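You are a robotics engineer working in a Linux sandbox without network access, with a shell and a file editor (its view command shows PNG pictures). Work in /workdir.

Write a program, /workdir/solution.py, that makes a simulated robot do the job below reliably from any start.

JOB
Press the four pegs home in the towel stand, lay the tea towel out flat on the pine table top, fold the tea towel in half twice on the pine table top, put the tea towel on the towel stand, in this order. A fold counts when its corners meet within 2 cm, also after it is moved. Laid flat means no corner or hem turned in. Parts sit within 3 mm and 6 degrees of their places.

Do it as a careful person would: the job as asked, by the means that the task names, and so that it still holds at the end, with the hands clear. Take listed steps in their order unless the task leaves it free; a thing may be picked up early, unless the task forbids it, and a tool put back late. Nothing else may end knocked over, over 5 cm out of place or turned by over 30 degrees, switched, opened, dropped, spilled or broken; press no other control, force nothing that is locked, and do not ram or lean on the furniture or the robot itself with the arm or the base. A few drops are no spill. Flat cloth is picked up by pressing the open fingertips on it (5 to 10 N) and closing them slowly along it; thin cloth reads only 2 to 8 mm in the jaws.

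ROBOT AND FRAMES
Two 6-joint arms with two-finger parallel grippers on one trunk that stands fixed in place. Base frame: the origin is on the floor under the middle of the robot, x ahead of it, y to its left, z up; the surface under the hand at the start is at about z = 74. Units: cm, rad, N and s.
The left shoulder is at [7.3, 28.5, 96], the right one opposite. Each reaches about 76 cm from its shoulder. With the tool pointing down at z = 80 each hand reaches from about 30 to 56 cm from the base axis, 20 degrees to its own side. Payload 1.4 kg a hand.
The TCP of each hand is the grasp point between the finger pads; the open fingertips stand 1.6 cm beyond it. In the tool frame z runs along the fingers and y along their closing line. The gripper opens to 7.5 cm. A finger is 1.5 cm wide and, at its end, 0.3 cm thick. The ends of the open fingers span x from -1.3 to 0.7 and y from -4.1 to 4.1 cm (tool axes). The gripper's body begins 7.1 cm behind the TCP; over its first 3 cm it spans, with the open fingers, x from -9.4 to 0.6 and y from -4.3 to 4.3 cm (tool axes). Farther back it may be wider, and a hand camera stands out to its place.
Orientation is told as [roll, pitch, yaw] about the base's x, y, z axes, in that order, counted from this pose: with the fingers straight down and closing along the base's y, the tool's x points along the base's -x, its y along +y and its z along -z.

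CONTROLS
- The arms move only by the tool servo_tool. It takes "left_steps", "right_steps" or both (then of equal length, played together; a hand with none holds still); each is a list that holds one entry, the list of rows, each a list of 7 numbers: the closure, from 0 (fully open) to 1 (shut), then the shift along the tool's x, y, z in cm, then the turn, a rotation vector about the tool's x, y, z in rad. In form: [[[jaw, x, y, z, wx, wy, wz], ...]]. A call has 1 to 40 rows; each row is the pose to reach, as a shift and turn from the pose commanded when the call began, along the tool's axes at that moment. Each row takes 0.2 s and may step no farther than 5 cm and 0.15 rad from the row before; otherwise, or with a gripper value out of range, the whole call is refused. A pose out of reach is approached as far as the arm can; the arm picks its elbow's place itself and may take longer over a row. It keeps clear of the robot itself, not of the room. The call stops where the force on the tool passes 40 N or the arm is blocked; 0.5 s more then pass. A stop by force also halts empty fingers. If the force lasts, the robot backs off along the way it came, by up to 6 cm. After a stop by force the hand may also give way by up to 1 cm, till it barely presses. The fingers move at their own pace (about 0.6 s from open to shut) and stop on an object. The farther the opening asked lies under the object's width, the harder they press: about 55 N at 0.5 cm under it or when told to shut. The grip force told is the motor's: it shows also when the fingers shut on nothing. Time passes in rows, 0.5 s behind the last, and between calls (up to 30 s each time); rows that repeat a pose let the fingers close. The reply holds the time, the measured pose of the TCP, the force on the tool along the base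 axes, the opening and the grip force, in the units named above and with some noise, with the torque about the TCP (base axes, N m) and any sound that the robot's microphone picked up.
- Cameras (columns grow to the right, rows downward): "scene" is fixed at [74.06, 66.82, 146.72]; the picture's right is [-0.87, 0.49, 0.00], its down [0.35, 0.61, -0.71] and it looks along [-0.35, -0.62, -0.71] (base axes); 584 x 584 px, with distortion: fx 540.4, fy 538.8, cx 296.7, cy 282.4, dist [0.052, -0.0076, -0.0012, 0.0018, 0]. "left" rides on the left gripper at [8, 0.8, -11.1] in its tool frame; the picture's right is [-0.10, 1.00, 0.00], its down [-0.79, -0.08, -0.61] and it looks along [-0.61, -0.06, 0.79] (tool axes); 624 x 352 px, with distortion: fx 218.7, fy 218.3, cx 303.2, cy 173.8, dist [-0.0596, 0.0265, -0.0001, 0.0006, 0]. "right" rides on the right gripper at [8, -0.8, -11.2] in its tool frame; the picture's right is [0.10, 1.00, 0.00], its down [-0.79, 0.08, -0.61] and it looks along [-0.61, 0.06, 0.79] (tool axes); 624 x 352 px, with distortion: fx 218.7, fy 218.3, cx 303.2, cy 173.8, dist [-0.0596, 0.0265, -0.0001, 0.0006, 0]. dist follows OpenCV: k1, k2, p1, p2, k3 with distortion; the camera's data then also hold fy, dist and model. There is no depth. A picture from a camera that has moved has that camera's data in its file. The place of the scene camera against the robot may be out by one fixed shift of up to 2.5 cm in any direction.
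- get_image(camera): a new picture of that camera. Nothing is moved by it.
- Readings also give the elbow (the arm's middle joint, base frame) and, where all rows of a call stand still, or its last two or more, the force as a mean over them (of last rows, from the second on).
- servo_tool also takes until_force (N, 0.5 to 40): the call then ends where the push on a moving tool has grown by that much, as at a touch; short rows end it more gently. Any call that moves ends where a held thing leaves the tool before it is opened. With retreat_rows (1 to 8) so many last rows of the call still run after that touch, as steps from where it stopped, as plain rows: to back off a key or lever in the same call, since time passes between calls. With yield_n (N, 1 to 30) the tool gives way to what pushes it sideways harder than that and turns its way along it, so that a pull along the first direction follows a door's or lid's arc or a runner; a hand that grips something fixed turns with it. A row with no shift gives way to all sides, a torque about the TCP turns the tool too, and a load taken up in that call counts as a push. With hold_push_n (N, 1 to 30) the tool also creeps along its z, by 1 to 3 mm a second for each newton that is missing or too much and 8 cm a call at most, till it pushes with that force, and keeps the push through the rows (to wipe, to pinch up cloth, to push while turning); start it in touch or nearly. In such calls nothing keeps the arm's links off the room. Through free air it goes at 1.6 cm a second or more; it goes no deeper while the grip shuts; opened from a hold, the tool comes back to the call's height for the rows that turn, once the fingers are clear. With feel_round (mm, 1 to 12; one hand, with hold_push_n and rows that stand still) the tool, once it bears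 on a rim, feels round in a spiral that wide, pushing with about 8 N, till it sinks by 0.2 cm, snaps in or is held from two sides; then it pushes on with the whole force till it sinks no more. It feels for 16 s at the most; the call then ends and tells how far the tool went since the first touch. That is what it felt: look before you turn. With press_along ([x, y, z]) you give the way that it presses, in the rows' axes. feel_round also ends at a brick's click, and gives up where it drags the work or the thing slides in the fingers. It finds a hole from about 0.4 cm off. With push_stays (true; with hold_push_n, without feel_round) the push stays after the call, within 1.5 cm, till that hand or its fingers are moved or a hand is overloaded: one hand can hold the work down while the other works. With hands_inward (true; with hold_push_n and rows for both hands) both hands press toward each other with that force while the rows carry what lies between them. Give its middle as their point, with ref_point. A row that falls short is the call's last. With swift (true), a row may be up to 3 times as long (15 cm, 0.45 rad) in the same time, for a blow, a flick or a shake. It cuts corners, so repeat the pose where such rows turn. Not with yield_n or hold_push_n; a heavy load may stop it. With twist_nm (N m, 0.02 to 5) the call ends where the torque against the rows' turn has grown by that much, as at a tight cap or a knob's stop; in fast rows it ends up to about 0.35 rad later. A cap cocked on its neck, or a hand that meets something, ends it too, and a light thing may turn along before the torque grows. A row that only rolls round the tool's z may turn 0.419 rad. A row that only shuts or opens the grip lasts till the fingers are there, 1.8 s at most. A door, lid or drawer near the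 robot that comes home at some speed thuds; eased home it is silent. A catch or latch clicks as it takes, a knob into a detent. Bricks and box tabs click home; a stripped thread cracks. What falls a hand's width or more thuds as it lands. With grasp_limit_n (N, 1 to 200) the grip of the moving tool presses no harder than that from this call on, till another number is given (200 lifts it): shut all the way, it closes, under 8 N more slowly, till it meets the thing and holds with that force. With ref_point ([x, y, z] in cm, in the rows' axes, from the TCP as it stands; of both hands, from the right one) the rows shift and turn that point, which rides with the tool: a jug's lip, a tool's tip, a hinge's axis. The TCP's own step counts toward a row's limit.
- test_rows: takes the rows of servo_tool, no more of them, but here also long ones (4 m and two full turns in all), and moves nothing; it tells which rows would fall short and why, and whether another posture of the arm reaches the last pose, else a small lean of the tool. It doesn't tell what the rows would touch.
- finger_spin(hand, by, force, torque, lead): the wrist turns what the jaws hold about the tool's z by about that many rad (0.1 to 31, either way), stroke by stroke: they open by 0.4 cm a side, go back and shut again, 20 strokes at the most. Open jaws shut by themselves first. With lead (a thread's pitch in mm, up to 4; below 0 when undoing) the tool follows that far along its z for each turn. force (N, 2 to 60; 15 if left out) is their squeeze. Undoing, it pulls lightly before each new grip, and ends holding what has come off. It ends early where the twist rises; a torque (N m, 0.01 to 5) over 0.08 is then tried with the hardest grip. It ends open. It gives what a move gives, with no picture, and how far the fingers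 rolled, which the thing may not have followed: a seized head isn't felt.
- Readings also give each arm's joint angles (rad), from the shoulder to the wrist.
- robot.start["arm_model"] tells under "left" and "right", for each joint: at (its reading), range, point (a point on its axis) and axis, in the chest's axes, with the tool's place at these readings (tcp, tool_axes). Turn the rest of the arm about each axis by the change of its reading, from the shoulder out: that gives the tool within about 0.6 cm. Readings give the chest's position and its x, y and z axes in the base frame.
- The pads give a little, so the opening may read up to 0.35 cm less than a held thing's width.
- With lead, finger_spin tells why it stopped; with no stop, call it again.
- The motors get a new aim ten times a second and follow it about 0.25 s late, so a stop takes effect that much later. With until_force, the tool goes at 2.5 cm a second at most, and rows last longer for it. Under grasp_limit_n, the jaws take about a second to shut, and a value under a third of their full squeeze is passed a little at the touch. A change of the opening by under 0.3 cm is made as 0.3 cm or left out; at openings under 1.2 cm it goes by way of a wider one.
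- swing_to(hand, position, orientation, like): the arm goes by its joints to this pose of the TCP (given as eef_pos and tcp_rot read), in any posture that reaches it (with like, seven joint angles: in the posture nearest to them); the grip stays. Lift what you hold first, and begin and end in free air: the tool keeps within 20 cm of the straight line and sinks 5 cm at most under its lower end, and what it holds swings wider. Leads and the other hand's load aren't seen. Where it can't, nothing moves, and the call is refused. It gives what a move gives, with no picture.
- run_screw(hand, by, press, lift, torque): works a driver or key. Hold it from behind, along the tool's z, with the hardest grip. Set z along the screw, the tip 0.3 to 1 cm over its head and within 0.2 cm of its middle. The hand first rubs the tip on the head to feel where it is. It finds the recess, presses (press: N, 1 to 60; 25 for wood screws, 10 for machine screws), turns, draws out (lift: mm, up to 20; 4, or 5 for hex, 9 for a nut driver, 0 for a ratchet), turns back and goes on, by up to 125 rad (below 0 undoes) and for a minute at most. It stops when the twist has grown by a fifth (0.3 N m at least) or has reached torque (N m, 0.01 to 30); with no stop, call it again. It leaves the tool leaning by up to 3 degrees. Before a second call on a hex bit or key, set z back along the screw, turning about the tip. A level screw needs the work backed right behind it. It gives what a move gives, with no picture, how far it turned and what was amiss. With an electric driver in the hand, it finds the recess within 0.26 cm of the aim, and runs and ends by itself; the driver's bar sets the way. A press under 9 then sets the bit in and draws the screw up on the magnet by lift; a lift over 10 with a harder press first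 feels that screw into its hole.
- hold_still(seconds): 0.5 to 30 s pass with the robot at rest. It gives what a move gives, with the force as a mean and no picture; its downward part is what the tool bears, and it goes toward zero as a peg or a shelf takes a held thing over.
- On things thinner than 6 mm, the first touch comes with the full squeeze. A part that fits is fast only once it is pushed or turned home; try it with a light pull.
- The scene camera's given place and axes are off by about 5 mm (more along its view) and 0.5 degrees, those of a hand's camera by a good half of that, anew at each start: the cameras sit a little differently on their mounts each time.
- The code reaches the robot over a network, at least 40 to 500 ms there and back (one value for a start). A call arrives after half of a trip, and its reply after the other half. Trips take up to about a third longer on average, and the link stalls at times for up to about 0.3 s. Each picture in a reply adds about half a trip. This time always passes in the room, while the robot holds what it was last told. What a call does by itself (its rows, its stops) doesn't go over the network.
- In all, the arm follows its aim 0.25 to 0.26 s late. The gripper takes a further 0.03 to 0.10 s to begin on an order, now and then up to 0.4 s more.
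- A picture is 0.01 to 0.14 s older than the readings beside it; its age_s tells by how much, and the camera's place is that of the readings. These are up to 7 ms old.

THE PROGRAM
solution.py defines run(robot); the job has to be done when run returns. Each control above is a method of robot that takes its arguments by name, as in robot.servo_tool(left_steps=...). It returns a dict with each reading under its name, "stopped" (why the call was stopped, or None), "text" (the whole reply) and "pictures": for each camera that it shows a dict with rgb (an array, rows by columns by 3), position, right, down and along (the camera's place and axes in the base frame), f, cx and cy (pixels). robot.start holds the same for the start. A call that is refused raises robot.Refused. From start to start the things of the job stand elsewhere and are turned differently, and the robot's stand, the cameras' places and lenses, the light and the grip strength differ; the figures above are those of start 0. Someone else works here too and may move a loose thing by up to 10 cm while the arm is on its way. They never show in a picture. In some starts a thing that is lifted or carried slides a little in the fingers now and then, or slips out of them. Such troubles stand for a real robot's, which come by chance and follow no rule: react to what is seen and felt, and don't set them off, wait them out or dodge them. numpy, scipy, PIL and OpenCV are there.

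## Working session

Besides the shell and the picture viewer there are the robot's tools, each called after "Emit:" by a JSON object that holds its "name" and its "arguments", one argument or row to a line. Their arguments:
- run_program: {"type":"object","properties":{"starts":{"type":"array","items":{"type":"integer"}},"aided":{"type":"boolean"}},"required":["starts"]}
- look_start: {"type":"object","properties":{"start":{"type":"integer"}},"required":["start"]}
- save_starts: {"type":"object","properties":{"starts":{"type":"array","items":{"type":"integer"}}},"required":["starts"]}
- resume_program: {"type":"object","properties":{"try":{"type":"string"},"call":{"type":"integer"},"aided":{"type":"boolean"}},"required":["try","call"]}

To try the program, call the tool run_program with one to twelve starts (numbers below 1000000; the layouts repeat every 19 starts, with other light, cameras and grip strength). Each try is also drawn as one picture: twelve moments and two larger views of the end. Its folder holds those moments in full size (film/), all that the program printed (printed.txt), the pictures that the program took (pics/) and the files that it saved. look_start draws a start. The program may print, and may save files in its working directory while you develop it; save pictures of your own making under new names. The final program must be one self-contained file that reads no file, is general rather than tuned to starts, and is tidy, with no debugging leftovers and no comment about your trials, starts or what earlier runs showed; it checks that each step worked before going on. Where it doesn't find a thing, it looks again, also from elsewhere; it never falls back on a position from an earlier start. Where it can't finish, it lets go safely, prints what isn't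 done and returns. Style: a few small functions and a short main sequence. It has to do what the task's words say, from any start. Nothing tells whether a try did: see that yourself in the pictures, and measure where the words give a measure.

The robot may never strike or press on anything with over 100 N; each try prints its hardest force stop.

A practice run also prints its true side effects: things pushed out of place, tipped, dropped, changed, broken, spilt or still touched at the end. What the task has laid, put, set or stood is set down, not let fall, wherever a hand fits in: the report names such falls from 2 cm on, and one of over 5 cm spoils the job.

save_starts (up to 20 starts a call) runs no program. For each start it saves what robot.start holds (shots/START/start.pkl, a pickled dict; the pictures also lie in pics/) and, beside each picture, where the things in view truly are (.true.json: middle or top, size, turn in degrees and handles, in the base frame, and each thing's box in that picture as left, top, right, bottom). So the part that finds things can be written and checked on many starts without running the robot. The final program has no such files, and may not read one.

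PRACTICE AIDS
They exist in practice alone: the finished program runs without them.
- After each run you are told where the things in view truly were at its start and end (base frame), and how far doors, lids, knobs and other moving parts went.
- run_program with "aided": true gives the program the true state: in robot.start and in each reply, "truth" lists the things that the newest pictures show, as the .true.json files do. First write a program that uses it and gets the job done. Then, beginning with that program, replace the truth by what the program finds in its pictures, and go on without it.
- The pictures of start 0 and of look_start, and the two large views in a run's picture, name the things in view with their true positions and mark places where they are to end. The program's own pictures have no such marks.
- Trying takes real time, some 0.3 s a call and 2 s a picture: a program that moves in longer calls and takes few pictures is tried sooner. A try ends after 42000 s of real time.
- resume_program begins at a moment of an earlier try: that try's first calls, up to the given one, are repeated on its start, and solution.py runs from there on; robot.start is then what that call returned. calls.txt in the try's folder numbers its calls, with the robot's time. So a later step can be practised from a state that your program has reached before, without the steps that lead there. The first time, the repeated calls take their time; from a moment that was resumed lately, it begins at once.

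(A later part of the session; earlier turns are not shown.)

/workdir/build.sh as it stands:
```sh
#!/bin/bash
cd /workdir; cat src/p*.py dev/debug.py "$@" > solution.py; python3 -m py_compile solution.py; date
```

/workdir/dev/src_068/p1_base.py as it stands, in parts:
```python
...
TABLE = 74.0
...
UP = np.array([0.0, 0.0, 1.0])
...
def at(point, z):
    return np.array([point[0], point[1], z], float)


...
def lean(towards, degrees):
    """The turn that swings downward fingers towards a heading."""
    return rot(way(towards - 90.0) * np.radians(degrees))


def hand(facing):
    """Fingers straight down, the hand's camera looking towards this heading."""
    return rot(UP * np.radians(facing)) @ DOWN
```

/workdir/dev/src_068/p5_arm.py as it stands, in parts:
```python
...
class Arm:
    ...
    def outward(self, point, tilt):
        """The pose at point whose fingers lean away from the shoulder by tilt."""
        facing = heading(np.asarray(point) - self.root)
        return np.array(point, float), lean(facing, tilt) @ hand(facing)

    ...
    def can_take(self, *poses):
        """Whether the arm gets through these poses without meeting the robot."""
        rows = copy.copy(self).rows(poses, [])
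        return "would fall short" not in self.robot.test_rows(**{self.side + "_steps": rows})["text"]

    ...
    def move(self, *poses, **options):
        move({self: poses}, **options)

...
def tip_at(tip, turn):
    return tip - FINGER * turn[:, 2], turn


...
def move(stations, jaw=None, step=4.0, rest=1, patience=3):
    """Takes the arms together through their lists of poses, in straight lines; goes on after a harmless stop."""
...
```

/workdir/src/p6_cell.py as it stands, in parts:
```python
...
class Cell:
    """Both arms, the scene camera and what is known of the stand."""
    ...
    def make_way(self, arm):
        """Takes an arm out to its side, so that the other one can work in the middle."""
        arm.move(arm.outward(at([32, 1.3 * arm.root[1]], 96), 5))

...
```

```bash
cd /workdir && cat src/p3_find.py src/p4_cloth.py src/p7_pegs.py
```

```text
# ---------------------------------------------------------------- finding the stand and the pegs

def square(stand, half, z):
    """The corners of a square about the middle of a stand, which is given as x, y and heading."""
    return at(stand, z) + half * np.sqrt(2) * way(stand[2] + 45 + 90 * np.arange(4.0))


def on_board(values, points):
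    """Points given about the middle of a board's top, for each row of values: x, y, z, heading and two tilts."""
    axes = Rotation.from_euler("zxy", values[:, 3:], degrees=True).as_matrix()
    return values[:, None, :3] + points @ axes.swapaxes(1, 2)


def fit_board(view, tilt):
    """The place of the stand's board as a view shows it, seemingly tilted by up to tilt; or None."""
    out = way(np.repeat(90 * np.arange(4.0), 14))
    rim = BOARD_HALF * out + np.tile(np.linspace(-1, 1, 14), 4)[:, None] * (BOARD_HALF - 0.7) * np.cross(UP, out)

    def outline(v):
        top = on_board(v, rim)
        facing = ((view.eye - top) * (on_board(v, rim + out) - top)).sum(-1) > 0
        return top - (BOARD - TABLE) * facing[..., None] * UP

    found, _ = fit(view, outline, browner_inside, [54, 32, BOARD, 0, 0, 0], [17, 24, 0, 47, 0, 0], blur=6, count=9000)
    for blur in (4, 2):
        found, merit = fit(view, outline, browner_inside, found, [2.5, 2.5, 3, 5, tilt, tilt], blur)
    return found if merit > 0.4 else None


def find_stand(view):
    """The stand's x, y and heading, or None."""
    found = fit_board(view, 0)
    return None if found is None else np.r_[view.slide(found[:3], BOARD)[:2], found[3]]


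def find_hole(view, guess, spread, least=0.45):
    """The middle of a hole near guess and at its height, or None."""
    rim = guess + HOLE_RADIUS * way(np.arange(0, 360, 10.0))
    shift, merit = fit(view, lambda v: rim + v[:, None], black_inside, [0, 0, 0], [spread, spread, 0], blur=1.5)
    return guess + shift if merit > least else None


def peg_outline(eye, middles, axes):
    """Outlines of pegs with these middles and directions."""
    axes = np.broadcast_to(unit(axes), middles.shape)
    side = PEG_RADIUS * unit(np.cross(axes, eye - middles))
    near, half = np.cross(side, axes), PEG_LENGTH / 2 - 0.05
    level = ((eye - middles) * axes).sum(1)[:, None]
    angles = np.linspace(0.25, np.pi - 0.25, 9)[:, None, None]
    run = np.linspace(0.4 - half, half - 0.4, 11)[:, None, None]
    parts = []
    for end in (1, -1):
        bulge = end * np.sign(level + end * half) * near
        parts += [end * (side * np.cos(angles) - half * axes) + bulge * np.sin(angles), end * (run * axes - side)]
    return middles[:, None] + np.concatenate(parts).swapaxes(0, 1)


def peg_edge(inside, outside):
    """An edge with bare wood inside it."""
    red, green, blue = np.moveaxis(inside / (inside.sum(-1, keepdims=True) + 0.1), -1, 0)
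    return any_edge(inside, outside) * np.clip((red - blue) / 0.06, 0, 1) * np.clip((0.2 - red + green) / 0.05, 0, 1)


def find_standing_peg(view, foot, spread, count=3000, least=0.2):
    """The foot of an upright peg within spread of foot and at its height, or None."""
    def outline(v):
        return peg_outline(view.eye, v, UP)

    rise = PEG_LENGTH / 2 * UP
    middle, _ = fit(view, outline, peg_edge, foot + rise, at(spread * np.ones(2), 0), count=count)
    middle, merit = fit(view, outline, peg_edge, middle, [0.6, 0.6, 0.6], blur=1.2, count=1000)
    return at(middle, foot[2]) if merit > least else None


def find_foot(view, foot):
    """Where the foot of the upright peg in the fingers shows, near the given place; that place if it doesn't."""
    rim = np.roll(peg_outline(view.eye, (foot + PEG_LENGTH / 2 * UP)[None], UP)[0], 2, axis=0)[:13]
    shift, merit = fit(view, lambda v: rim + v[:, None], any_edge, [0, 0, 0], [0.7, 0.7, 0], blur=1.5, count=1000)
    return foot + shift if merit > 0.2 else foot


def find_miss(view, foot, hole):
    """The way from a peg's foot on the board to the hole under it, by the black crescent beside the foot."""
    away = unit(at(foot - view.eye, 0))
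    axes, patch = np.array([away, np.cross(UP, away)]), np.float32([[3, 3], [3, -3], [-3, -3], [-3, 3]])
    corners = view.project(foot + patch @ axes).astype(np.float32)
    grid = np.stack(np.meshgrid(*map(np.arange, corners.min(0).round(), corners.max(0))), -1).astype(np.float32)
    u, v = np.moveaxis(cv2.perspectiveTransform(grid, cv2.getPerspectiveTransform(corners, patch)), -1, 0).astype(float)
    guess, distance = axes @ (hole - foot), away @ (foot - view.eye)
    used = ((np.hypot(u - guess[0], v - guess[1]) < 1.45) | (np.hypot(u, v) < 1.3)) & (u < 0.7)
    grey = sample(view.rgb.mean(2), grid)[used]
    grey, shade = grey / np.median(grey), np.exp(-(v / 0.7) ** 2)

    def drawn(edge, blur):
        return cv2.GaussianBlur(np.clip(0.5 - edge / (np.hypot(*np.gradient(edge)) + 1e-6), 0, 1), (0, 0), blur)

    def misfit(x):
        du, dv = u - x[0], v - x[1]
        peg_rim = np.hypot(np.minimum(du, 0), dv) - PEG_RADIUS * (1 + np.maximum(du, 0) / distance)
        peg = drawn(peg_rim, x[4])
        board = 1 - drawn(np.minimum(peg_rim, np.hypot(du - x[2], dv - x[3]) - HOLE_RADIUS), x[4])
        tones = [peg * k for k in (1, v, v * v, shade)] + [board * k for k in (1, u, v, v * v, shade, u * shade)]
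        tones, rest = np.stack(tones, -1)[used], grey - 0.13 * (1 - board - peg)[used]
        return np.r_[tones @ np.linalg.lstsq(tones, rest, rcond=None)[0] - rest, 2 * x[:2], 2 * (x[4] - 0.8)]

    bounds = [-1, -1, -3, -3, 0.4], [1, 1, 3, 3, 1.5]
    best = min((least_squares(misfit, [0, 0, *np.clip(start, -2, 2), 0.8], bounds=bounds, loss="soft_l1", f_scale=0.1,
                              x_scale=0.1, max_nfev=25) for start in (guess, [-0.3, 0.3], [-0.3, -0.3])),
               key=lambda result: result.cost)
    chamfer = 0.17 * min(distance / (view.eye - foot)[2], 1.6)
    log('   fit', best.x, best.cost)
    return (best.x[2:4] + [chamfer, 0]) @ axes


# ---------------------------------------------------------------- finding the towel and room to fold it

def redness(view, points):
    """How much redder than the rest of the view it is at these points; not a number where they aren't seen."""
    red, green, blue = np.moveaxis(cv2.GaussianBlur(view.rgb, (0, 0), 0.6) + 12, -1, 0)
    image = np.where(view.hidden, np.nan, np.log(red * blue / green ** 2))
    return sample(image - np.nanpercentile(image, 30), view.project(points))


def towel_rim(views, middle, half, pitch):
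    """The outline of the largest red patch within half of middle and at its height, and which points of it are sure.

    Later views fill in what the first one doesn't show."""
    steps = np.arange(-half, half, pitch)
    grid = middle + np.stack([*np.meshgrid(steps, steps), np.zeros((len(steps), len(steps)))], -1)
    red = reduce(lambda old, new: np.where(np.isnan(old), new, old), [redness(view, grid) for view in views])
    stripes = cv2.getStructuringElement(cv2.MORPH_ELLIPSE, (int(3.8 / pitch) | 1,) * 2)
    limit = max(0.5 * np.median(np.append(red[red > 0.3], 0.3)), 0.24)
    mask = cv2.morphologyEx(cv2.medianBlur(np.uint8(red > limit), 3), cv2.MORPH_CLOSE, stripes)
    patches = cv2.findContours(mask, cv2.RETR_EXTERNAL, cv2.CHAIN_APPROX_NONE)[0]
    columns, rows = max(patches, key=cv2.contourArea, default=np.zeros((0, 1, 2), int))[:, 0].T
    unseen = cv2.dilate(np.uint8(np.isnan(red)), np.ones((7, 7)), borderValue=1)
    return grid[rows, columns], unseen[rows, columns] == 0


def find_towel(views, z):
    """The towel's corners, anticlockwise from the near left one, and the area it covers; or None."""
    rim, sure = towel_rim(views, np.array([62, 0, z]), 58, 0.2)
    if len(rim) < 200 or not sure.all():
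        return None
    corners = rim[(rim @ way(135 + 90 * np.arange(4)).T).argmax(0)]
    for k in 3 * [0, 1, 2, 3]:
        corners[k] = rim[(rim @ np.cross(corners[k - 3] - corners[k - 1], UP)).argmax()]
    nearest = np.argmin((corners + np.roll(corners, -1, 0))[:, 0])
    return np.roll(corners, -nearest, 0), cv2.contourArea(np.float32(rim[:, :2]))


def find_corner(view, guess, inward, spread=4.0):
    """The tip of a corner within spread of guess and at its height, with the cloth lying towards inward; or None."""
    rim, sure = towel_rim([view], guess, spread + 8, 0.08)
    depths = np.where(norm(rim - guess) < spread + 0.5, rim @ way(inward), np.inf)
    if not np.isfinite(depths).any():
        return None
    close = norm(rim - rim[depths.argmin()]) < 1
    tip = rim[close & (depths < depths.min() + 0.2)].mean(0)
    return tip if sure[close].all() and norm(tip - guess) < spread else None


def find_tray(view):
    """The corners of the empty tray, or None."""
    rim = np.concatenate([np.linspace(a, b, 14)[1:-1] for a, b in zip(TRAY, np.roll(TRAY, -1, 0))])
    found, merit = fit(view, lambda v: on_board(v, rim), black_inside, [40, -27, TABLE + 1, 0, 0, 0],
                       [10, 15, 0, 25, 0, 0], blur=5, count=9000)
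    return on_board(found[None], TRAY)[0] if merit > 0.4 else None


def find_edge(view):
    """How far ahead the table's near edge is, or None."""
    def outline(v):
        return np.array([[(x, y, TABLE) for y in range(-30, -4)] + [(90, 0, TABLE)] for x in v[:, 0]])

    found, merit = fit(view, outline, lambda inside, outside: black_inside(outside, inside), [31], [8], count=200)
    return found[0] if merit > 0.3 else None


# ---------------------------------------------------------------- the pegs

GRIP_HEIGHT = 4.0
TRAY_FLOOR = TABLE + 0.4
RELAY = np.array([40.0, -4.0, TABLE])


def holds_peg(arm):
    return 1.4 < arm.width() < 2.1


def over_peg(arm, foot, height, tilt):
    """The pose that puts the middle of the pads on the upright through foot, so high above it."""
    point, turn = arm.outward(foot + height * UP, tilt)
    return point + 0.6 * turn[:, 0], turn


def take_standing_peg(arm, foot, tilt):
    """Grips an upright peg. Gives where its foot is in the tool's axes."""
    for height, spread in ((11.5, 2.2), (8.0, 1.0)):
        arm.move(over_peg(arm, foot, height, tilt), jaw=0.5)
        foot = find_standing_peg(arm.look(), foot, spread)
        if foot is None:
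            raise Trouble("the peg is no longer where it was")
    arm.move(over_peg(arm, foot, GRIP_HEIGHT, tilt), step=2)
    arm.grip(1.0)
    point, turn = arm.pose()
    arm.drop = (turn.T @ (foot - point)) * [1, 0, 1]
    return arm.drop


def carrying(arm, drop, foot, tilt):
    """The pose that brings the held peg's foot, at drop in the tool's axes, to this place."""
    if not holds_peg(arm):
        raise Trouble("the peg is not in the fingers")
    turn = arm.outward(foot, tilt)[1]
    return foot - turn @ drop, turn


def stand_peg(arm, drop, tilt):
    """Stands the held peg between the two hands."""
    arm.move(carrying(arm, drop, RELAY + 3 * UP, tilt))
    arm.look(); log("carried", arm.width(), pegs_near(arm))
    arm.move(carrying(arm, drop, RELAY - 0.7 * UP, tilt), step=1)
    arm.grip(0.5)
    arm.shift(8 * UP, step=2)


def peg_in_tray(arm):
    for place in ([41, -24], [41, -35], [45, -29], [42, -15]):
        arm.move(arm.outward(at(place, 92), -4), jaw=0.5)
        foot = find_standing_peg(arm.look(), at(place, TRAY_FLOOR), np.array([7.5, 10]), count=12000, least=0.62)
        if foot is not None:
            return foot
    raise Trouble("no peg is to be seen")


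def peg_at_relay(cell):
    cell.right.move(over_peg(cell.right, RELAY, 14, 5), jaw=0.5)
    foot = find_standing_peg(cell.right.look(), RELAY, 4.0, count=8000, least=0.5)
    cell.park(cell.right)
    return foot


def fetch_peg(cell):
    """The right hand brings a peg from the tray to the left one. Gives its foot."""
    right = cell.right
    foot = peg_in_tray(right)
    drop = take_standing_peg(right, foot, 5)
    right.shift(7 * UP, step=2)
    right.move((at(RELAY, right.goal()[0][2]), right.outward(RELAY, 5)[1]))
    stand_peg(right, drop, 5)
    foot = find_standing_peg(right.look(), RELAY, 2.0)
    cell.park(right)
    if foot is None:
        raise Trouble("the peg did not stay upright")
    return foot


def held_foot(arm, drop):
    point, turn = arm.pose()
    return point + turn @ drop


def touch_down(arm, point, turn):
    """Comes down on point always by the same way, so that friction and play in the joints leave the same error."""
    out, aside = unit(at(point - arm.root, 0)), turn[:, 1]
    arm.move((at(arm.goal()[0], point[2] + 2.4), turn), (point + 2.6 * UP - 1.5 * out + 1.3 * aside, turn),
             (point + 1.3 * UP, turn), (point + 0.6 * UP, turn), (point - 0.1 * UP, turn),
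             arm.pressing(point - 0.3 * UP, turn, 3.0), step=1.6)


def press_home(arm, turn, level):
    """Tries the peg with a light push and, if it sinks under level, presses until it snaps. Tells whether it is in."""
    start, arm.sounds = arm.pose()[0], ""
    for force in (13, 22, 31):
        with contextlib.suppress(Trouble):
            arm.move(arm.pressing(start - 0.5 * UP, turn, force), step=2.5, rest=2, patience=0)
        z = arm.pose()[0][2]
        arm.move(arm.pressing(at(start, level - 0.8), turn, 1.0), step=3)
        log("press", force, z - level, arm.pose()[0][2] - level)
        if "snap" in arm.sounds or arm.pose()[0][2] > level - 0.35:
            break
    return "snap" in arm.sounds or arm.pose()[0][2] < level - 0.35


def work_peg_in(arm, drop, hole, tilt):
    """Sets the held peg a little beyond the hole, sees the miss, and corrects it until the peg goes home."""
    point, turn = carrying(arm, drop, hole + 0.9 * unit(at(hole - arm.root, 0)), tilt)
    level, first, aims = 0, hole, []
    for _ in range(10):
        touch_down(arm, point, turn)
        foot, height = held_foot(arm, drop), arm.pose()[0][2]
        miss = find_miss(arm.look(), foot, at(hole, foot[2]))
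        level, hole = max(level, height), foot + miss
        log("peck", miss, 'foot', foot - first, 'hole', hole - first, 'land', arm.pose()[0] - point, arm.width(), pegs_near(arm))
        if not holds_peg(arm) or norm((hole - first)[:2]) > 1.3:
            break
        if (height < level - 0.15 or norm(miss) < 0.22) and press_home(arm, turn, level):
            return True
        aims.append(point + miss)
        point = np.mean(aims[-3:], axis=0)
    return False


def insert_peg(cell, foot, hole):
    arm = cell.left
    tilt = arm.least_tilt(hole + (GRIP_HEIGHT + 2.5) * UP, 10)
    drop = take_standing_peg(arm, foot, tilt)
    arm.shift(4 * UP, step=2)
    point, turn = arm.pose()
    drop = turn.T @ (find_foot(arm.look(), held_foot(arm, drop)) - point)
    log("held", drop, tilt, pegs_near(arm))
    out = unit(at(hole - arm.root, 0))
    above = carrying(arm, drop, hole + 5.5 * UP - (tilt - 10) / 12 * out, tilt)
    arm.move((at(arm.goal()[0], above[0][2]), arm.goal()[1]), above)
    hole = find_hole(arm.look(), hole, 2.5)
    if hole is not None:
        arm.move(carrying(arm, drop, hole + 2.5 * UP, tilt))
        hole = find_hole(arm.look(), hole, 1.2)
    if hole is None or not work_peg_in(arm, drop, hole, tilt):
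        arm.move((at(arm.goal()[0], above[0][2]), arm.goal()[1]), carrying(arm, drop, RELAY + 7 * UP, tilt))
        stand_peg(arm, drop, tilt)
        raise Trouble("the peg did not go into its hole")
    log('home', held_foot(arm, drop) - hole)
    arm.grip(0.5)
    arm.move((arm.goal()[0] + 3 * UP - out, above[1]), above, step=2)
    arm.look(); log('DONE', pegs_near(arm))
    cell.park(arm)


def stand_back(cell):
    """Puts down what the hands hold, raises them and takes them out of the way."""
    for arm in (cell.left, cell.right):
        with contextlib.suppress(Trouble, cell.robot.Refused):
            point, turn = arm.pose()
            arm.move((at(point, max(point[2], TABLE + 14)), turn), jaw=None if holds_peg(arm) else 0.5, step=2)
            if holds_peg(arm):
                stand_peg(arm, arm.drop, 5 if arm is cell.right else 20)
            cell.park(arm)


def press_pegs(cell):
    empty, failures = list(np.argsort(norm(square(cell.stand, HOLE_HALF, BOARD) - cell.left.root))), 0
    while empty:
        try:
            foot = (peg_at_relay(cell) if failures else None)
            foot = fetch_peg(cell) if foot is None else foot
            insert_peg(cell, foot, square(cell.locate_stand(), HOLE_HALF, BOARD)[empty[-1]])
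            empty.pop()
        except Trouble as trouble:
            log('RETRY', trouble)
            failures += 1
            stand_back(cell)
            if failures > 4:
                raise
```

```bash
cd /workdir && cat dev/debug.py dev/spy.py dev/dj.py dev/stack.py dev/cv.py; sed -n '1,/^    return cell/p' dev/clib.py; ls runs | tail -5; ls runs/079_start0
```

```text
# ---- dev wrapper
import pickle, time, traceback
np.set_printoptions(precision=2, suppress=True, linewidth=200)
DBG = dict(n=0, clock=0, truth=None, fits=[], views=[], calls=0)
LOG = open('log.txt', 'w')
def truth(name):
    return [t for t in DBG['truth'] or [] if t['name'] == name and 'centre' in t]
def log(*a):
    print(f"{DBG['clock']:6.1f} c{DBG['calls']} p{DBG['n']}", *[round(float(x), 2) if isinstance(x, (float, np.floating)) else (x.round(2).tolist() if isinstance(x, np.ndarray) else x) for x in a], file=LOG, flush=True)
def note(view, outline, merit, x):
    DBG['fits'].append((DBG['n'], view.project(outline), float(merit), np.array(x)))
class Spy:
    def __init__(s, robot): s.r = robot; s.start = robot.start; s.Refused = robot.Refused; DBG['truth'] = robot.start.get('truth')
    def __getattr__(s, name):
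        def f(**kw):
            r = getattr(s.r, name)(**kw); DBG['clock'] = r.get('clock', DBG['clock']); DBG['calls'] += 1
            if name == 'get_image': DBG['truth'] = r.get('truth')
            if r.get('heard') or r.get('stopped'): log('  !!', name, r.get('heard'), r.get('stopped'))
            for k in r:
                if 'out of reach' in k: log('  !!', k, r[k])
            return r
        return f
def _spy_view(f):
    def g(self, *a, **k):
        v = f(self, *a, **k); DBG['n'] += 1
        d = dict(v.__dict__); d['rgb'] = v.rgb.astype(np.uint8); d['truth'] = DBG['truth']; d['clock'] = DBG['clock']
        if isinstance(self, Arm): d['pose'] = self.pose(); d['width'] = self.width(); d['q'] = self.state[self.side + '_joint angles']; d['read'] = self.reading()
        pickle.dump(d, open(f"v{DBG['n']:03d}_{getattr(self, 'side', 'scene')}.pkl", 'wb'))
        return v
    return g
Arm.look = _spy_view(Arm.look); Cell.scene = _spy_view(Cell.scene)
_run = run
def run(robot):
    t = time.time()
    try:
        (experiment if 'experiment' in globals() else _run)(Spy(robot))
    except Exception:
        log(traceback.format_exc()); print(traceback.format_exc().splitlines()[-1][:150])
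    pickle.dump(DBG['fits'], open('fits.pk', 'wb')); print('real s', int(time.time() - t))
def pegs_near(arm):
    P = truth('pine peg')
    if not P: return ''
    p, R = arm.pose(); t = min(P, key=lambda t: norm(t['centre'] - p)); c = np.array(t['centre']); S = truth('towel stand'); d = ''
    if S:
        H = square([*S[0]['centre'][:2], S[0]['yaw']], HOLE_HALF, BOARD); d = H[norm(H - c).argmin()] - c; d = d[:2].round(2).tolist() if norm(d[:2]) < 3 else ''
    return f"[true {t['centre']} tilt {t['tilt']} inhand {(R.T @ (c - p)).round(1).tolist()} tohole {d}]"


# ---- cloth diagnostics
import json
OUT = open('data.jsonl', 'w')
def rec(kind, **k):
    print(json.dumps(dict(kind=kind, n=DBG['n'], c=DBG['calls']) | {a: (np.round(b, 2).tolist() if isinstance(b, (np.ndarray, float, list)) else b) for a, b in k.items()}), file=OUT, flush=True)
def towel():
    T = truth('tea towel'); return T[0] if T else None
def rel(c, o, t): return (np.array(c) - o) @ np.array([way(t), way(t + 90), UP]).T
def spread(c): return norm(c[:, None] - c).max()
def peek():
    DBG['cell'].scene(); T = towel()
    if T is None: DBG['cell'].left.look(); T = towel()
    return T
def wrap(name, after):
    f = globals()[name]
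    def g(*a, **k):
        r = f(*a, **k)
        try: after(r, *a, **k)
        except Exception: log('spy failed', name, traceback.format_exc().splitlines()[-1])
        return r
    globals()[name] = g
_init = Cell.__init__
def _keep(self, robot): _init(self, robot); DBG['cell'] = self
Cell.__init__ = _keep
def _corner(r, view, guess, inward, spread=4):
    T = towel(); c = np.array(T['own_corners']); near = [i for i in range(4) if norm(c[i] - guess) < 8]; P = c[near] if near else np.array(T['corners'])[[norm(np.array(T['corners']) - guess).argmin()]]
    rec('corner', which=''.join('ABCD'[i] for i in near) or 'K', inward=round(float(inward)), found=None if r is None else r[:2], true=rel(P, at(guess if r is None else r, 74), inward))
wrap('find_corner', _corner)
def _held(kind, arms):
    T = peek(); c = np.array(T['own_corners'])
    for a in arms:
        a.look(); q = (c - a.tip()) @ a.pose()[1]; rec(kind, side=a.side, w=a.width(), jaws=q[norm(q) < 7], **DBG['before'])
wrap('pinch', lambda r, arm, *a: _held('pinch', [arm]))
def _face(r, arm, edge, corner, course, inward, side):
    DBG['before'] = dict(depth=rel(r[1], 0, inward)[:2], lean=round(float(np.degrees(np.arccos(-r[0][2, 2]))))); _held('face', [arm])
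wrap('grip_at_edge', _face)
def _laid(r, cell, tips, course):
    T = peek(); c = np.array(T['own_corners'])
    if norm(c[0] - c[1]) > 15: rec('fold1', AD=rel(c[0], c[3], course), BC=rel(c[1], c[2], course), D=c[3] - [0, 0, 74], course=float(course))
    else: rec('fold2', miss=rel(c, c[1:3].mean(0), course), worst=float(spread(c)), S=c[1:3].mean(0) - [0, 0, 74], course=float(course), rim=np.array(T['corners'])[:, :2])
wrap('lay_onto', _laid)
def _flat(r, corners, area):
    T = peek(); c = np.array(T['own_corners']); rec('flat', ok=bool(r), seen=norm(corners - np.roll(corners, -1, 0)), area=area / 1360, open=T['lies_open'], top=T['top_z'] - 74, sides=norm(c - np.roll(c, -1, 0)), z=c[:, 2] - 74)
wrap('lies_flat', _flat)
wrap('folding_spot', lambda r, cell: rec('spot', spot=r, stand=cell.stand))
wrap('find_edge', lambda r, view: rec('edge', x=r and float(r)))
wrap('find_tray', lambda r, view: rec('tray', off=None if r is None else r.mean(0) - truth('peg tray')[0]['centre']))
def _end(r, cell, *a):
    T = peek(); c = np.array(T['own_corners']); rec('end', miss=rel(c, c.mean(0), cell.stand[2]), worst=float(spread(c)), centre=np.array(T['centre']) - at(cell.stand, BOARD), open=T['lies_open'])
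wrap('put_on_stand', _end)
_close = close_slowly
def close_slowly(arm, pose):
    arm.look(); T = towel() or peek(); c = np.array(T['own_corners']); R = arm.pose()[1]; q = rel(c, arm.tip(), heading(-R[:, 0]))
    DBG['before'] = dict(at=q[norm(q) < 5], roll=round(float(np.degrees(np.arcsin(R[2, 1]))), 1), tilt=round(float(np.degrees(np.arcsin(R[2, 0])))), open=arm.width())
    _close(arm, pose)
_let = let_go
def let_go(cell, *arms):
    for a in arms:
        a.look(); T = towel() or peek(); c = np.array(T['own_corners']); R = a.pose()[1]; t = heading(R[:, 2]); near = [i for i in range(4) if norm(c[i] - a.tip()) < 6]
        rec('release', side=a.side, which=''.join('ABCD'[i] for i in near), jaws=((c - a.tip()) @ R)[near], at=rel(c[near], at(a.tip(), 74), t), h=float(a.tip()[2] - 74), miss=rel(a.tip(), DBG.get('tips', {}).get(a, a.tip()), t), t=round(float(t)), lean=round(float(np.degrees(np.arccos(-R[2, 2])))))
    _let(cell, *arms)
_slide = slide
def slide(arm, start, vector, *a):
    c0 = np.array((towel() or peek())['own_corners']); _slide(arm, start, vector, *a); arm.look(); c = np.array((towel() or peek())['own_corners'])
    rec('slide', asked=vector[:2], went=c - c0)
_settle = settle
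def settle(tips, *a, **k): DBG['tips'] = tips; _settle(tips, *a, **k)
# dj.py RUN [kinds] [from n]: compact data.jsonl
import sys,glob,json
kinds=sys.argv[2].split(',') if len(sys.argv)>2 and sys.argv[2]!='all' else None; n0=int(sys.argv[3]) if len(sys.argv)>3 else 0
for d in sorted(glob.glob('/workdir/runs/'+sys.argv[1]+('*' if '_' not in sys.argv[1] else '')),key=lambda x:int(x.split('start')[-1])):
    try: L=[json.loads(l) for l in open(d+'/data.jsonl')]
    except Exception: continue
    def f(v):
        if isinstance(v,list): return '['+' '.join(map(f,v))+']'
        return '%.1f'%v if isinstance(v,float) and abs(v)>=1 or isinstance(v,float) and v==round(v,1) else ('%.2f'%v if isinstance(v,float) else str(v))
    def g(v): return '['+' '.join(map(g,v))+']' if isinstance(v,list) else ('%.1f'%v if isinstance(v,float) else str(v))
    for j in L:
        if (kinds is None or j['kind'] in kinds) and j['n']>=n0:
            print(d.split('start')[-1],j['kind'],f"n{j['n']} c{j['c']}",' '.join(k+' '+(g(v) if isinstance(v,list) else f(v)) for k,v in j.items() if k not in('kind','n','c')))
import cv2,numpy as np,sys,subprocess,shlex
ims=[]
for a in sys.argv[1:]:
    a=shlex.split(a); s='sh'
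    if a[0] in ('top','near','zoom','cv'): s=a.pop(0)
    if subprocess.run(['python3',f'/workdir/dev/{s}.py']+a,stderr=subprocess.DEVNULL).returncode==0: ims.append(cv2.imread('/workdir/view/a.png'))
ims=ims or [np.zeros((20,20,3),np.uint8)]
W=max(i.shape[1] for i in ims); cv2.imwrite('/workdir/view/a.png',np.vstack([np.pad(i,((0,0),(0,W-i.shape[1]),(0,0))) for i in ims]))
# cv.py RUN ns size [radius]: corner looks, rectified about the corner (x up, y left); green truth, blue found
exec(open('/workdir/dev/dv.py').read())
size=int(sys.argv[3]); rad=float(sys.argv[4]) if len(sys.argv)>4 else 7; T=[]
items=[(r,int(n)) for r in sys.argv[1].split(',') for n in sys.argv[2].split(',')] if sys.argv[2]!='-' else [(x.split(':')[0],int(x.split(':')[1])) for x in sys.argv[1].split(',')]
for r,n in items:
    v=saved(r,n); J=[json.loads(l) for l in open(rundir(r)+'/data.jsonl')]; j=[x for x in J if x['n']==n and x['kind']=='corner']
    c=np.array([t for t in v.truth if t['name']=='tea towel'][0]['own_corners'])
    if j and j[0]['found']: o=np.array(j[0]['found']+[74.])
    else: o=at(c[norm(c-v.pose[0]).argmin()],74)
    s=np.linspace(rad,-rad,size); G=o+np.stack([s[:,None]+0*s,s[None]+0*s[:,None],0*s[None]*s[:,None]],-1)
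    im=np.nan_to_num(sample(v.rgb,v.project(G))).astype(np.uint8); hid=np.nan_to_num(sample(v.hidden.astype(np.float32),v.project(G)))>0.5; im[hid]=im[hid]//2
    px=lambda p:tuple(int(x) for x in ((rad-(p-o)[1::-1])/2/rad*size*16))
    for k in range(4): cv2.circle(im,px(v.slide(c[k],74)),30,(0,255,0),-1,cv2.LINE_AA,4); cv2.putText(im,'ABCD'[k],tuple(x//16+3 for x in px(v.slide(c[k],74))),0,0.35,(0,200,0))
    if j and j[0]['found']: cv2.circle(im,px(o),30,(0,60,255),-1,cv2.LINE_AA,4)
    cv2.putText(im,r[-4:]+':'+v.name[:5],(3,13),0,0.42,(0,90,255),1,cv2.LINE_AA); T.append(im)
show(T,min(len(T),1200//size))


# ---- cloth experiments
CAL = {0: ([47.95, 27.23, -3.31], [[0.04, -0.32, 0.12], [-1.0, -2.45, 2.97], [0.42, -0.54, -2.44]], [0.77, 0.48, -0.97]),
       10: ([51.86, 29.41, 15.08], [[0.03, 0.24, -0.2], [0.26, 3.63, 0.51], [1.71, 1.23, -2.2]], [-0.34, 0.19, -0.4]),
       11: ([51.69, 37.25, -10.38], [[0.09, -0.06, -0.09], [-1.71, -2.7, -1.34], [-0.53, 5.72, -1.86]], [1.24, -1.28, -0.17]),
       12: ([51.42, 35.05, 18.93], [[-0.22, -0.02, 0.34], [0.33, -3.1, 0.7], [0.34, 2.33, -1.18]], [-0.01, -0.02, -0.34]),
       2: ([50.01, 41.83, 8.02], [[0.16, -0.0, -0.01], [-2.04, -1.5, 0.56], [2.08, -1.09, -5.65]], [0.74, -0.22, -0.2]),
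       8: ([50.16, 30.68, 17.93], [[0.08, 0.16, 0.46], [-1.02, 2.84, 1.76], [1.26, -1.53, -2.0]], [-0.6, 0.74, -0.46]),
       9: ([50.64, 35.45, -5.15], [[-0.12, 0.17, -0.27], [0.53, 2.58, -1.02], [0.99, 2.95, -0.11]], [-0.13, -0.29, -0.1])}
def resumed(robot, start=None):
    robot.start = dict(robot.start, **{'chest position': [0, 0, 96.0], 'arm_model': {h: {'point': [[6.0, y, -4.09]]} for h, y in (('left', 30.), ('right', -30.))}})
    cell = Cell(robot); pic = robot.get_image(camera='scene')['pictures']['scene']; eye = np.array(pic['position'])
    if start is None:
        c = truth('towel stand')[0]['centre']; start = min(CAL, key=lambda s: norm(np.array(CAL[s][0][:2]) - c[:2]))
    stand, tw, shift = CAL[start]; tw = np.radians(tw)
    cell.stand, cell.scene_error = np.array(stand), (motion(eye, tw[0]), np.array(shift)); cell.left.twist, cell.right.twist = tw[1:]
    for arm in (cell.left, cell.right):
        arm.jaw = float(arm.width() < 0.8) or 1 - arm.width() / 7.5
        arm.command = arm.reading()
    return cell
075_start0
076_start0
077_start0
078_start0
079_start0
calls.txt
data.jsonl
film
film.png
fits.pk
log.txt
pics
printed.txt
solution.py
v001_left.pkl
v002_right.pkl
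v003_left.pkl
v004_right.pkl
v005_right.pkl
v006_left.pkl
v007_scene.pkl
v008_right.pkl
v009_right.pkl
v010_right.pkl
v011_right.pkl
v012_right.pkl
v013_right.pkl
v014_right.pkl
v015_right.pkl
```

```bash
cd /workdir && python3 dev/dj.py 079 all; cat runs/079_start0/log.txt | tail -12; echo; python3 dev/dj.py 076 all; diff <(sed -n '/^def grip_at_edge/,/^def let_go/p' runs/076_start0/solution.py) <(sed -n '/^def grip_at_edge/,/^def let_go/p' src/p8_towel.py)
```

```text
0 corner n1 c4 which D inward 25 found [32.1 -11.2] true [[0.3 0.6 0.1]]
0 corner n2 c5 which C inward 115 found [65.8 -18.8] true [[0.3 0.4 0.3]]
0 corner n3 c8 which D inward 25 found [28.4 -10.0] true [[0.6 0.5 0.1]]
0 corner n4 c9 which C inward 115 found [61.0 -21.7] true [[0.4 0.3 0.3]]
0 release n5 c16 side right which BC jaws [[0.3 0.2 -1.1] [2.3 -2.0 -0.4]] at [[-0.8 0.3 2.8] [-2.6 -0.0 0.4]] h 2.0 miss [0.2 0.3 0.2] t 74 lean 38
0 release n6 c17 side left which AD jaws [[0.4 0.2 0.4] [0.2 -2.5 0.6]] at [[0.4 0.4 1.7] [-1.8 0.1 0.1]] h 1.9 miss [0.2 0.1 0.1] t 19 lean 31
0 fold1 n7 c23 AD [-0.1 -0.5 1.2] BC [0.1 1.9 0.8] D [28.5 -8.5 0.1] course 70.2
0 corner n8 c25 which AD inward 25 found None true [[0.9 0.9 1.3] [0.7 1.3 0.1]]
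0 corner n9 c27 which AD inward 25 found [28.5 -8.2] true [[0.1 -0.7 1.3] [-0.1 -0.2 0.1]]
0 slide n10 c36 asked [-1.6 -0.0] went [[-1.0 -0.3 -0.4] [-0.6 0.1 0.0] [-0.6 0.1 0.0] [-0.8 -0.3 -0.2]]
0 corner n11 c38 which AD inward 25 found [27.7 -8.6] true [[-0.1 -0.5 0.9] [-0.1 -0.2 -0.1]]
0 slide n12 c47 asked [-0.9 -0.0] went [[-0.2 -0.3 -0.1] [0.0 0.0 0.0] [0.0 0.1 0.0] [-0.2 -0.4 -0.1]]
0 corner n13 c49 which AD inward 25 found [27.5 -8.9] true [[-0.0 -0.6 0.8] [-0.1 -0.3 -0.2]]
0 slide n14 c58 asked [-0.6 -0.0] went [[0.0 0.0 0.0] [0.0 0.0 0.0] [0.0 0.0 0.1] [0.1 0.0 0.0]]
0 corner n15 c60 which AD inward 25 found [27.6 -8.9] true [[-0.1 -0.5 0.8] [-0.1 -0.3 -0.2]]
    move({arm: path[-max(left - rest, 1):] for arm, path in paths.items()}, None, step + 0.1, rest, patience)
    ~~~~^^^^^^^^^^^^^^^^^^^^^^^^^^^^^^^^^^^^^^^^^^^^^^^^^^^^^^^^^^^^^^^^^^^^^^^^^^^^^^^^^^^^^^^^^^^^^^^^^^^^^
  File "solution.py", line 532, in move
    move({arm: path[-max(left - rest, 1):] for arm, path in paths.items()}, None, step + 0.1, rest, patience)
    ~~~~^^^^^^^^^^^^^^^^^^^^^^^^^^^^^^^^^^^^^^^^^^^^^^^^^^^^^^^^^^^^^^^^^^^^^^^^^^^^^^^^^^^^^^^^^^^^^^^^^^^^^
  File "solution.py", line 532, in move
    move({arm: path[-max(left - rest, 1):] for arm, path in paths.items()}, None, step + 0.1, rest, patience)
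    ~~~~^^^^^^^^^^^^^^^^^^^^^^^^^^^^^^^^^^^^^^^^^^^^^^^^^^^^^^^^^^^^^^^^^^^^^^^^^^^^^^^^^^^^^^^^^^^^^^^^^^^^^
  File "solution.py", line 531, in move
    raise Trouble(why)
<run_path>.Trouble: right hand out of reach, approached as far as the arm can: row 1 (row 1: the arm would meet the robot's body; short by 3.3 cm and 0.105 rad)


0 corner n1 c4 which D inward 25 found [32.1 -10.8] true [[0.4 0.6 0.1]]
0 corner n2 c5 which C inward 115 found [65.9 -17.8] true [[0.4 0.5 0.3]]
0 corner n3 c8 which D inward 25 found [28.3 -9.9] true [[0.6 0.6 0.1]]
0 corner n4 c9 which C inward 115 found [60.4 -22.5] true [[0.4 0.4 0.3]]
0 release n5 c12 side right which BC jaws [[0.2 0.1 -1.3] [0.7 -1.8 0.1]] at [[-0.8 0.2 2.3] [-1.3 -0.8 0.2]] h 1.3 lag [0.1 0.5 0.3] t 74 lean 36
0 release n6 c13 side left which AD jaws [[0.6 0.1 0.4] [0.8 -1.9 0.9]] at [[0.3 0.6 1.6] [-1.2 0.7 0.1]] h 1.9 lag [0.1 -1.3 0.9] t 17 lean 30
0 fold1 n7 c19 AD [-1.1 -0.7 1.1] BC [0.1 0.8 1.4] D [28.6 -9.3 0.1] course 68.7
0 corner n8 c21 which AD inward 24 found [28.5 -10.0] true [[-0.0 -0.7 1.2] [0.3 0.6 0.1]]
0 slide n9 c25 asked [-1.9 0.0] went [[-0.4 0.1 -0.2] [-0.1 0.0 -0.1] [-0.1 0.0 0.0] [-0.3 0.1 -0.1]]
0 corner n10 c27 which AD inward 24 found [28.2 -10.0] true [[-0.0 -0.5 1.0] [0.4 0.7 0.0]]
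0 slide n11 c31 asked [-1.6 0.0] went [[-0.5 0.0 -0.1] [-0.4 0.0 0.0] [-0.4 0.0 0.0] [-0.4 -0.1 -0.1]]
0 corner n12 c33 which AD inward 24 found [27.7 -10.0] true [[-0.1 -0.6 0.9] [0.4 0.5 -0.1]]
0 slide n13 c37 asked [-1.1 0.0] went [[-0.1 -0.1 -0.1] [-0.1 -0.1 0.0] [-0.1 0.0 0.0] [-0.2 0.0 0.0]]
0 corner n14 c39 which AD inward 24 found [27.6 -10.0] true [[-0.0 -0.6 0.8] [0.4 0.6 -0.1]]
0 face n17 c49 side right w 0.27 jaws [[0.1 0.1 -2.7] [-1.2 0.2 -1.4]] at [[-0.3 2.5 0.9] [1.0 2.1 0.1]] roll -34.7 tilt 2 open 7.2
0 corner n18 c51 which K inward -56 found [33.3 6.2] true [[-0.6 0.6 0.3]]
0 pinch n21 c58 side left w 0.22 jaws [] at [] roll -2.7 tilt 1 open 3.4
0 corner n22 c62 which BC inward 31 found [31.3 -8.3] true [[-0.4 -0.2 0.1] [-0.4 0.1 0.2]]
0 corner n23 c63 which K inward -59 found [37.5 9.5] true [[-0.8 0.2 0.7]]
0 release n24 c66 side right which ABCD jaws [[0.2 0.1 -2.8] [0.8 4.1 -0.9] [0.5 4.0 -1.0] [-1.1 0.2 -1.4]] at [[-1.7 -0.2 4.0] [-3.9 -0.5 0.1] [-3.9 -0.2 0.2] [-0.9 1.1 2.9]] h 1.8 lag [1.3 1.0 0.8] t 27 lean 36
0 release n25 c67 side left which  jaws [] at [] h 1.5 lag [0.4 -1.5 -0.2] t -60 lean 25
0 fold2 n26 c73 miss [[-0.2 1.3 1.6] [0.1 -0.1 -0.1] [-0.1 0.1 0.1] [-0.4 2.5 0.5]] worst 2.7 S [30.8 -9.1 0.1] course -19.1 rim [[45.9 -13.6] [51.2 5.8] [35.4 10.3] [30.8 -9.2]]
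0 corner n28 c76 which ABCD inward 26 found [30.6 -9.9] true [[1.3 1.7 1.7] [0.5 0.5 0.1] [0.5 0.8 0.2] [2.0 2.7 0.6]]
0 slide n29 c80 asked [-3.9 0.0] went [[-3.3 0.6 0.0] [-3.2 0.7 -0.8] [-3.3 0.7 -0.4] [-3.2 0.6 0.0]]
0 corner n30 c82 which ABCD inward 26 found [27.2 -9.1] true [[1.3 1.5 1.7] [0.6 0.4 -0.7] [0.6 0.8 -0.2] [2.1 2.5 0.6]]
0 face n33 c91 side left w 0.48 jaws [[1.1 0.1 -2.4] [0.7 -0.2 -0.1] [0.6 -0.0 -1.9] [2.3 -0.0 -1.7]] at [[-1.7 -1.5 1.6] [-0.5 -1.9 -0.8] [-0.8 -2.0 -0.3] [-2.8 -0.9 0.5]] roll 36.3 tilt 0 open 7.1
0 release n34 c95 side left which ABCD jaws [[0.8 0.2 -3.1] [0.1 -0.1 -0.9] [0.0 0.0 -2.8] [1.8 0.1 -2.5]] at [[-1.9 0.8 5.3] [-0.7 0.1 3.4] [-1.9 0.0 4.9] [-1.6 1.8 4.7]] h 2.8 lag [-0.0 -0.3 -0.1] t -4 lean 42
0 end n35 c99 miss [[-0.4 0.1 0.8] [1.0 -0.7 -0.5] [-0.9 -0.6 -0.5] [0.3 1.2 0.1]] worst 2.2 centre [-0.4 0.6 0.9] open 0.24
10,11c10
<         start = at(corner, TABLE + 0.5) + 8 * way(course + 45)
<         slide(arm, start, start + miss + 0.2 * unit(miss), inward + side, 0.5)
---
>         slide(arm, at(corner, TABLE + 0.5) + 8 * way(course + 45), miss, inward + side, 0.5)
13,19c12,25
<     tip = at(corner, TABLE + 0.2) + (edge + 0.2 - corner[0]) / way(inward)[0] * way(inward)
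<     turn = steepest(arm, tip, inward, side)
<     arm.move(*(tip_at(tip - way(inward) + h * UP, turn) for h in (6, 0.3)), tip_at(tip, turn), jaw=0.05, step=1.5)
<     arm.shift(0.8 * (tip - arm.tip()))
<     depth = at(arm.tip() - corner, 0)
<     close_slowly(arm, arm.goal())
<     arm.move(tip_at(at(tip, TABLE + 1.2), turn))
---
>     lip = at(corner, TABLE) + (edge - corner[0]) / way(inward)[0] * way(inward)
>     turn = steepest(arm, lip, inward, side)
>     across = turn[:, 1] * np.sign(turn[2, 1])
> 
>     def lower_finger(out, up):
>         return lip - out * way(inward) + up * UP + OPENING / 2 * across
> 
>     low = max(1.5 - OPENING * across[2], -2.3)
>     arm.move(tip_at(lower_finger(4.2, 4), turn), tip_at(lower_finger(4.6, low), turn), jaw=0.0, step=1.5)
>     for out, up in ((3.2, low), (1.7, low), (1.5, 0.4), (0.1, 0.8)):
>         settle({arm: lower_finger(out, up)}, steps=6)
>     depth, jaws = at(arm.tip() - OPENING / 2 * across - corner, 0), np.r_[np.linspace(0, 1, 9)[1:], 1]
>     play({arm: [(arm.goal()[0] - jaw * OPENING / 2 * across, turn) for jaw in jaws]}, {arm: jaws})
>     arm.shift(0.8 * UP, jaw=1.0)
```

View /workdir/runs/076_start0/film.png

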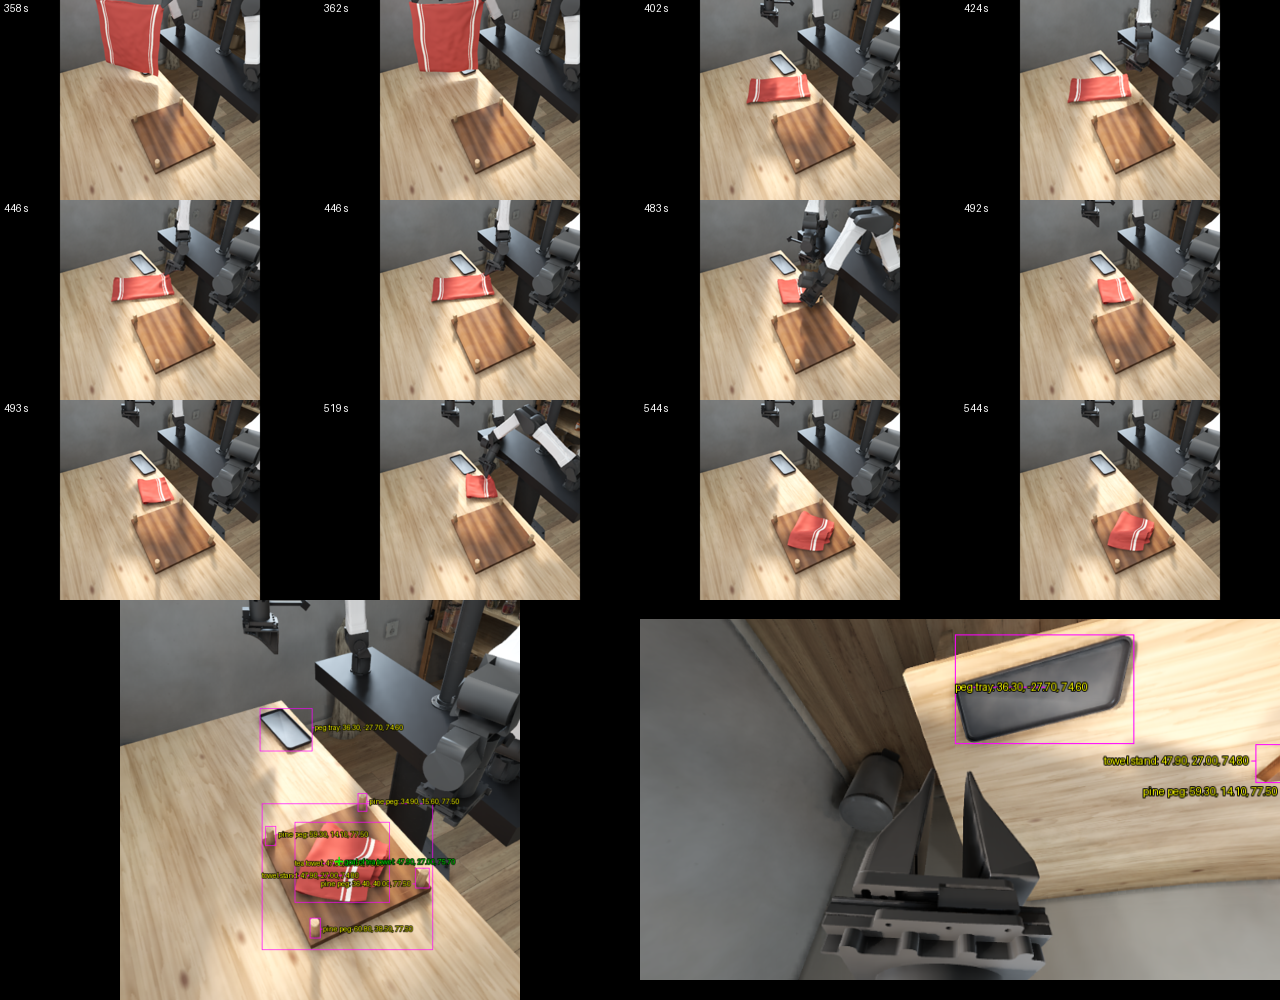

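```bash
cd /workdir && cat > dev/e3.py <<'EOF'
def experiment(robot):
    cell = Cell(robot)
    for arm, tips, heads in ((cell.right, [(28.6, -8)], range(0, 100, 10)), (cell.left, [(28.6, -8), (28.6, 2)], range(-90, 40, 10))):
        cell.make_way(cell.left); cell.make_way(cell.right)
        for t in tips:
            tip = at(t, TABLE)
            arm.move(arm.outward(tip + [3, 0, 18], 10))
            for side in (90, -90):
                row = []
                for h in heads:
                    best = '-'
                    for tilt in range(20, 80, 5):
                        turn = lean(h, tilt) @ hand(h + side)
                        mid = lean(h, 10) @ hand(h + side)
                        if arm.can_take(tip_at(tip + 10 * UP, mid), tip_at(tip + 5 * UP, turn), tip_at(tip, turn)): best = tilt
                        elif best != '-' or tilt > 40: break
                    row.append(f'{h}:{best}')
                print(arm.side, t, side, ' '.join(row))
EOF
./build.sh dev/e3.py
```

```text
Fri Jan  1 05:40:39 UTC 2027
```

Emit:
{"name": "run_program", "arguments": {
  "starts": [0],
  "aided": true
}}

```text
start 0: the program ran to its end; ended at 93 s after 381 calls; force stops 0; side effects: none; picture: runs/080_start0/film.png
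truly, at the start (base frame, cm): towel stand middle [47.8, 27.0, 74.8], turned -93.0 degrees; pine peg middle [35.9, -19.9, 77.4], turned -88.0 degrees; pine peg middle [36.2, -25.0, 77.4], turned -88.0 degrees; pine peg middle [36.4, -30.2, 77.4], turned -88.0 degrees; pine peg middle [36.6, -35.4, 77.4], turned -88.0 degrees; tea towel middle [58.4, -30.1, 75.2], its own corners [[44.1, -16.2, 74.1], [46.0, -40.5, 74.1], [71.2, -42.8, 74.1], [70.9, -19.5, 74.1]], 48% lying open; pine table top top [69.5, 40.0, 74.0], turned -90.0 degrees; towel stand top [47.8, 27.0, 75.7], turned -93.0 degrees; peg tray middle [36.3, -27.6, 74.6], turned -88.0 degrees
truly, at the end (base frame, cm): towel stand middle [47.8, 27.0, 74.8], turned -93.0 degrees; pine peg middle [35.9, -19.9, 77.4], turned -88.0 degrees; pine peg middle [36.2, -25.0, 77.4], turned -88.0 degrees; pine peg middle [36.4, -30.2, 77.4], turned -88.0 degrees; pine peg middle [36.6, -35.4, 77.4], turned -88.0 degrees; tea towel middle [58.4, -30.1, 75.2], its own corners [[44.1, -16.2, 74.1], [46.0, -40.5, 74.1], [71.2, -42.8, 74.1], [70.9, -19.5, 74.1]], 48% lying open; pine table top top [69.5, 40.0, 74.0], turned -90.0 degrees; towel stand top [47.8, 27.0, 75.7], turned -93.0 degrees; peg tray middle [36.3, -27.6, 74.6], turned -88.0 degrees
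right (28.6, -8) 90 0:35 10:35 20:30 30:20 40:- 50:- 60:- 70:30 80:- 90:-
right (28.6, -8) -90 0:- 10:- 20:30 30:25 40:25 50:20 60:20 70:25 80:55 90:75
left (28.6, -8) 90 -90:75 -80:60 -70:25 -60:20 -50:20 -40:25 -30:25 -20:- -10:- 0:- 10:- 20:- 30:-
left (28.6, -8) -90 -90:55 -80:50 -70:30 -60:- -50:- -40:- -30:20 -20:30 -10:35 0:35 10:35 20:35 30:35
left (28.6, 2) 90 -90:75 -80:55 -70:25 -60:20 -50:20 -40:25 -30:25 -20:20 -10:- 0:- 10:- 20:- 30:-
left (28.6, 2) -90 -90:- -80:50 -70:30 -60:- -50:- -40:- -30:20 -20:30 -10:35 0:35 10:35 20:35 30:35
real s 87
```

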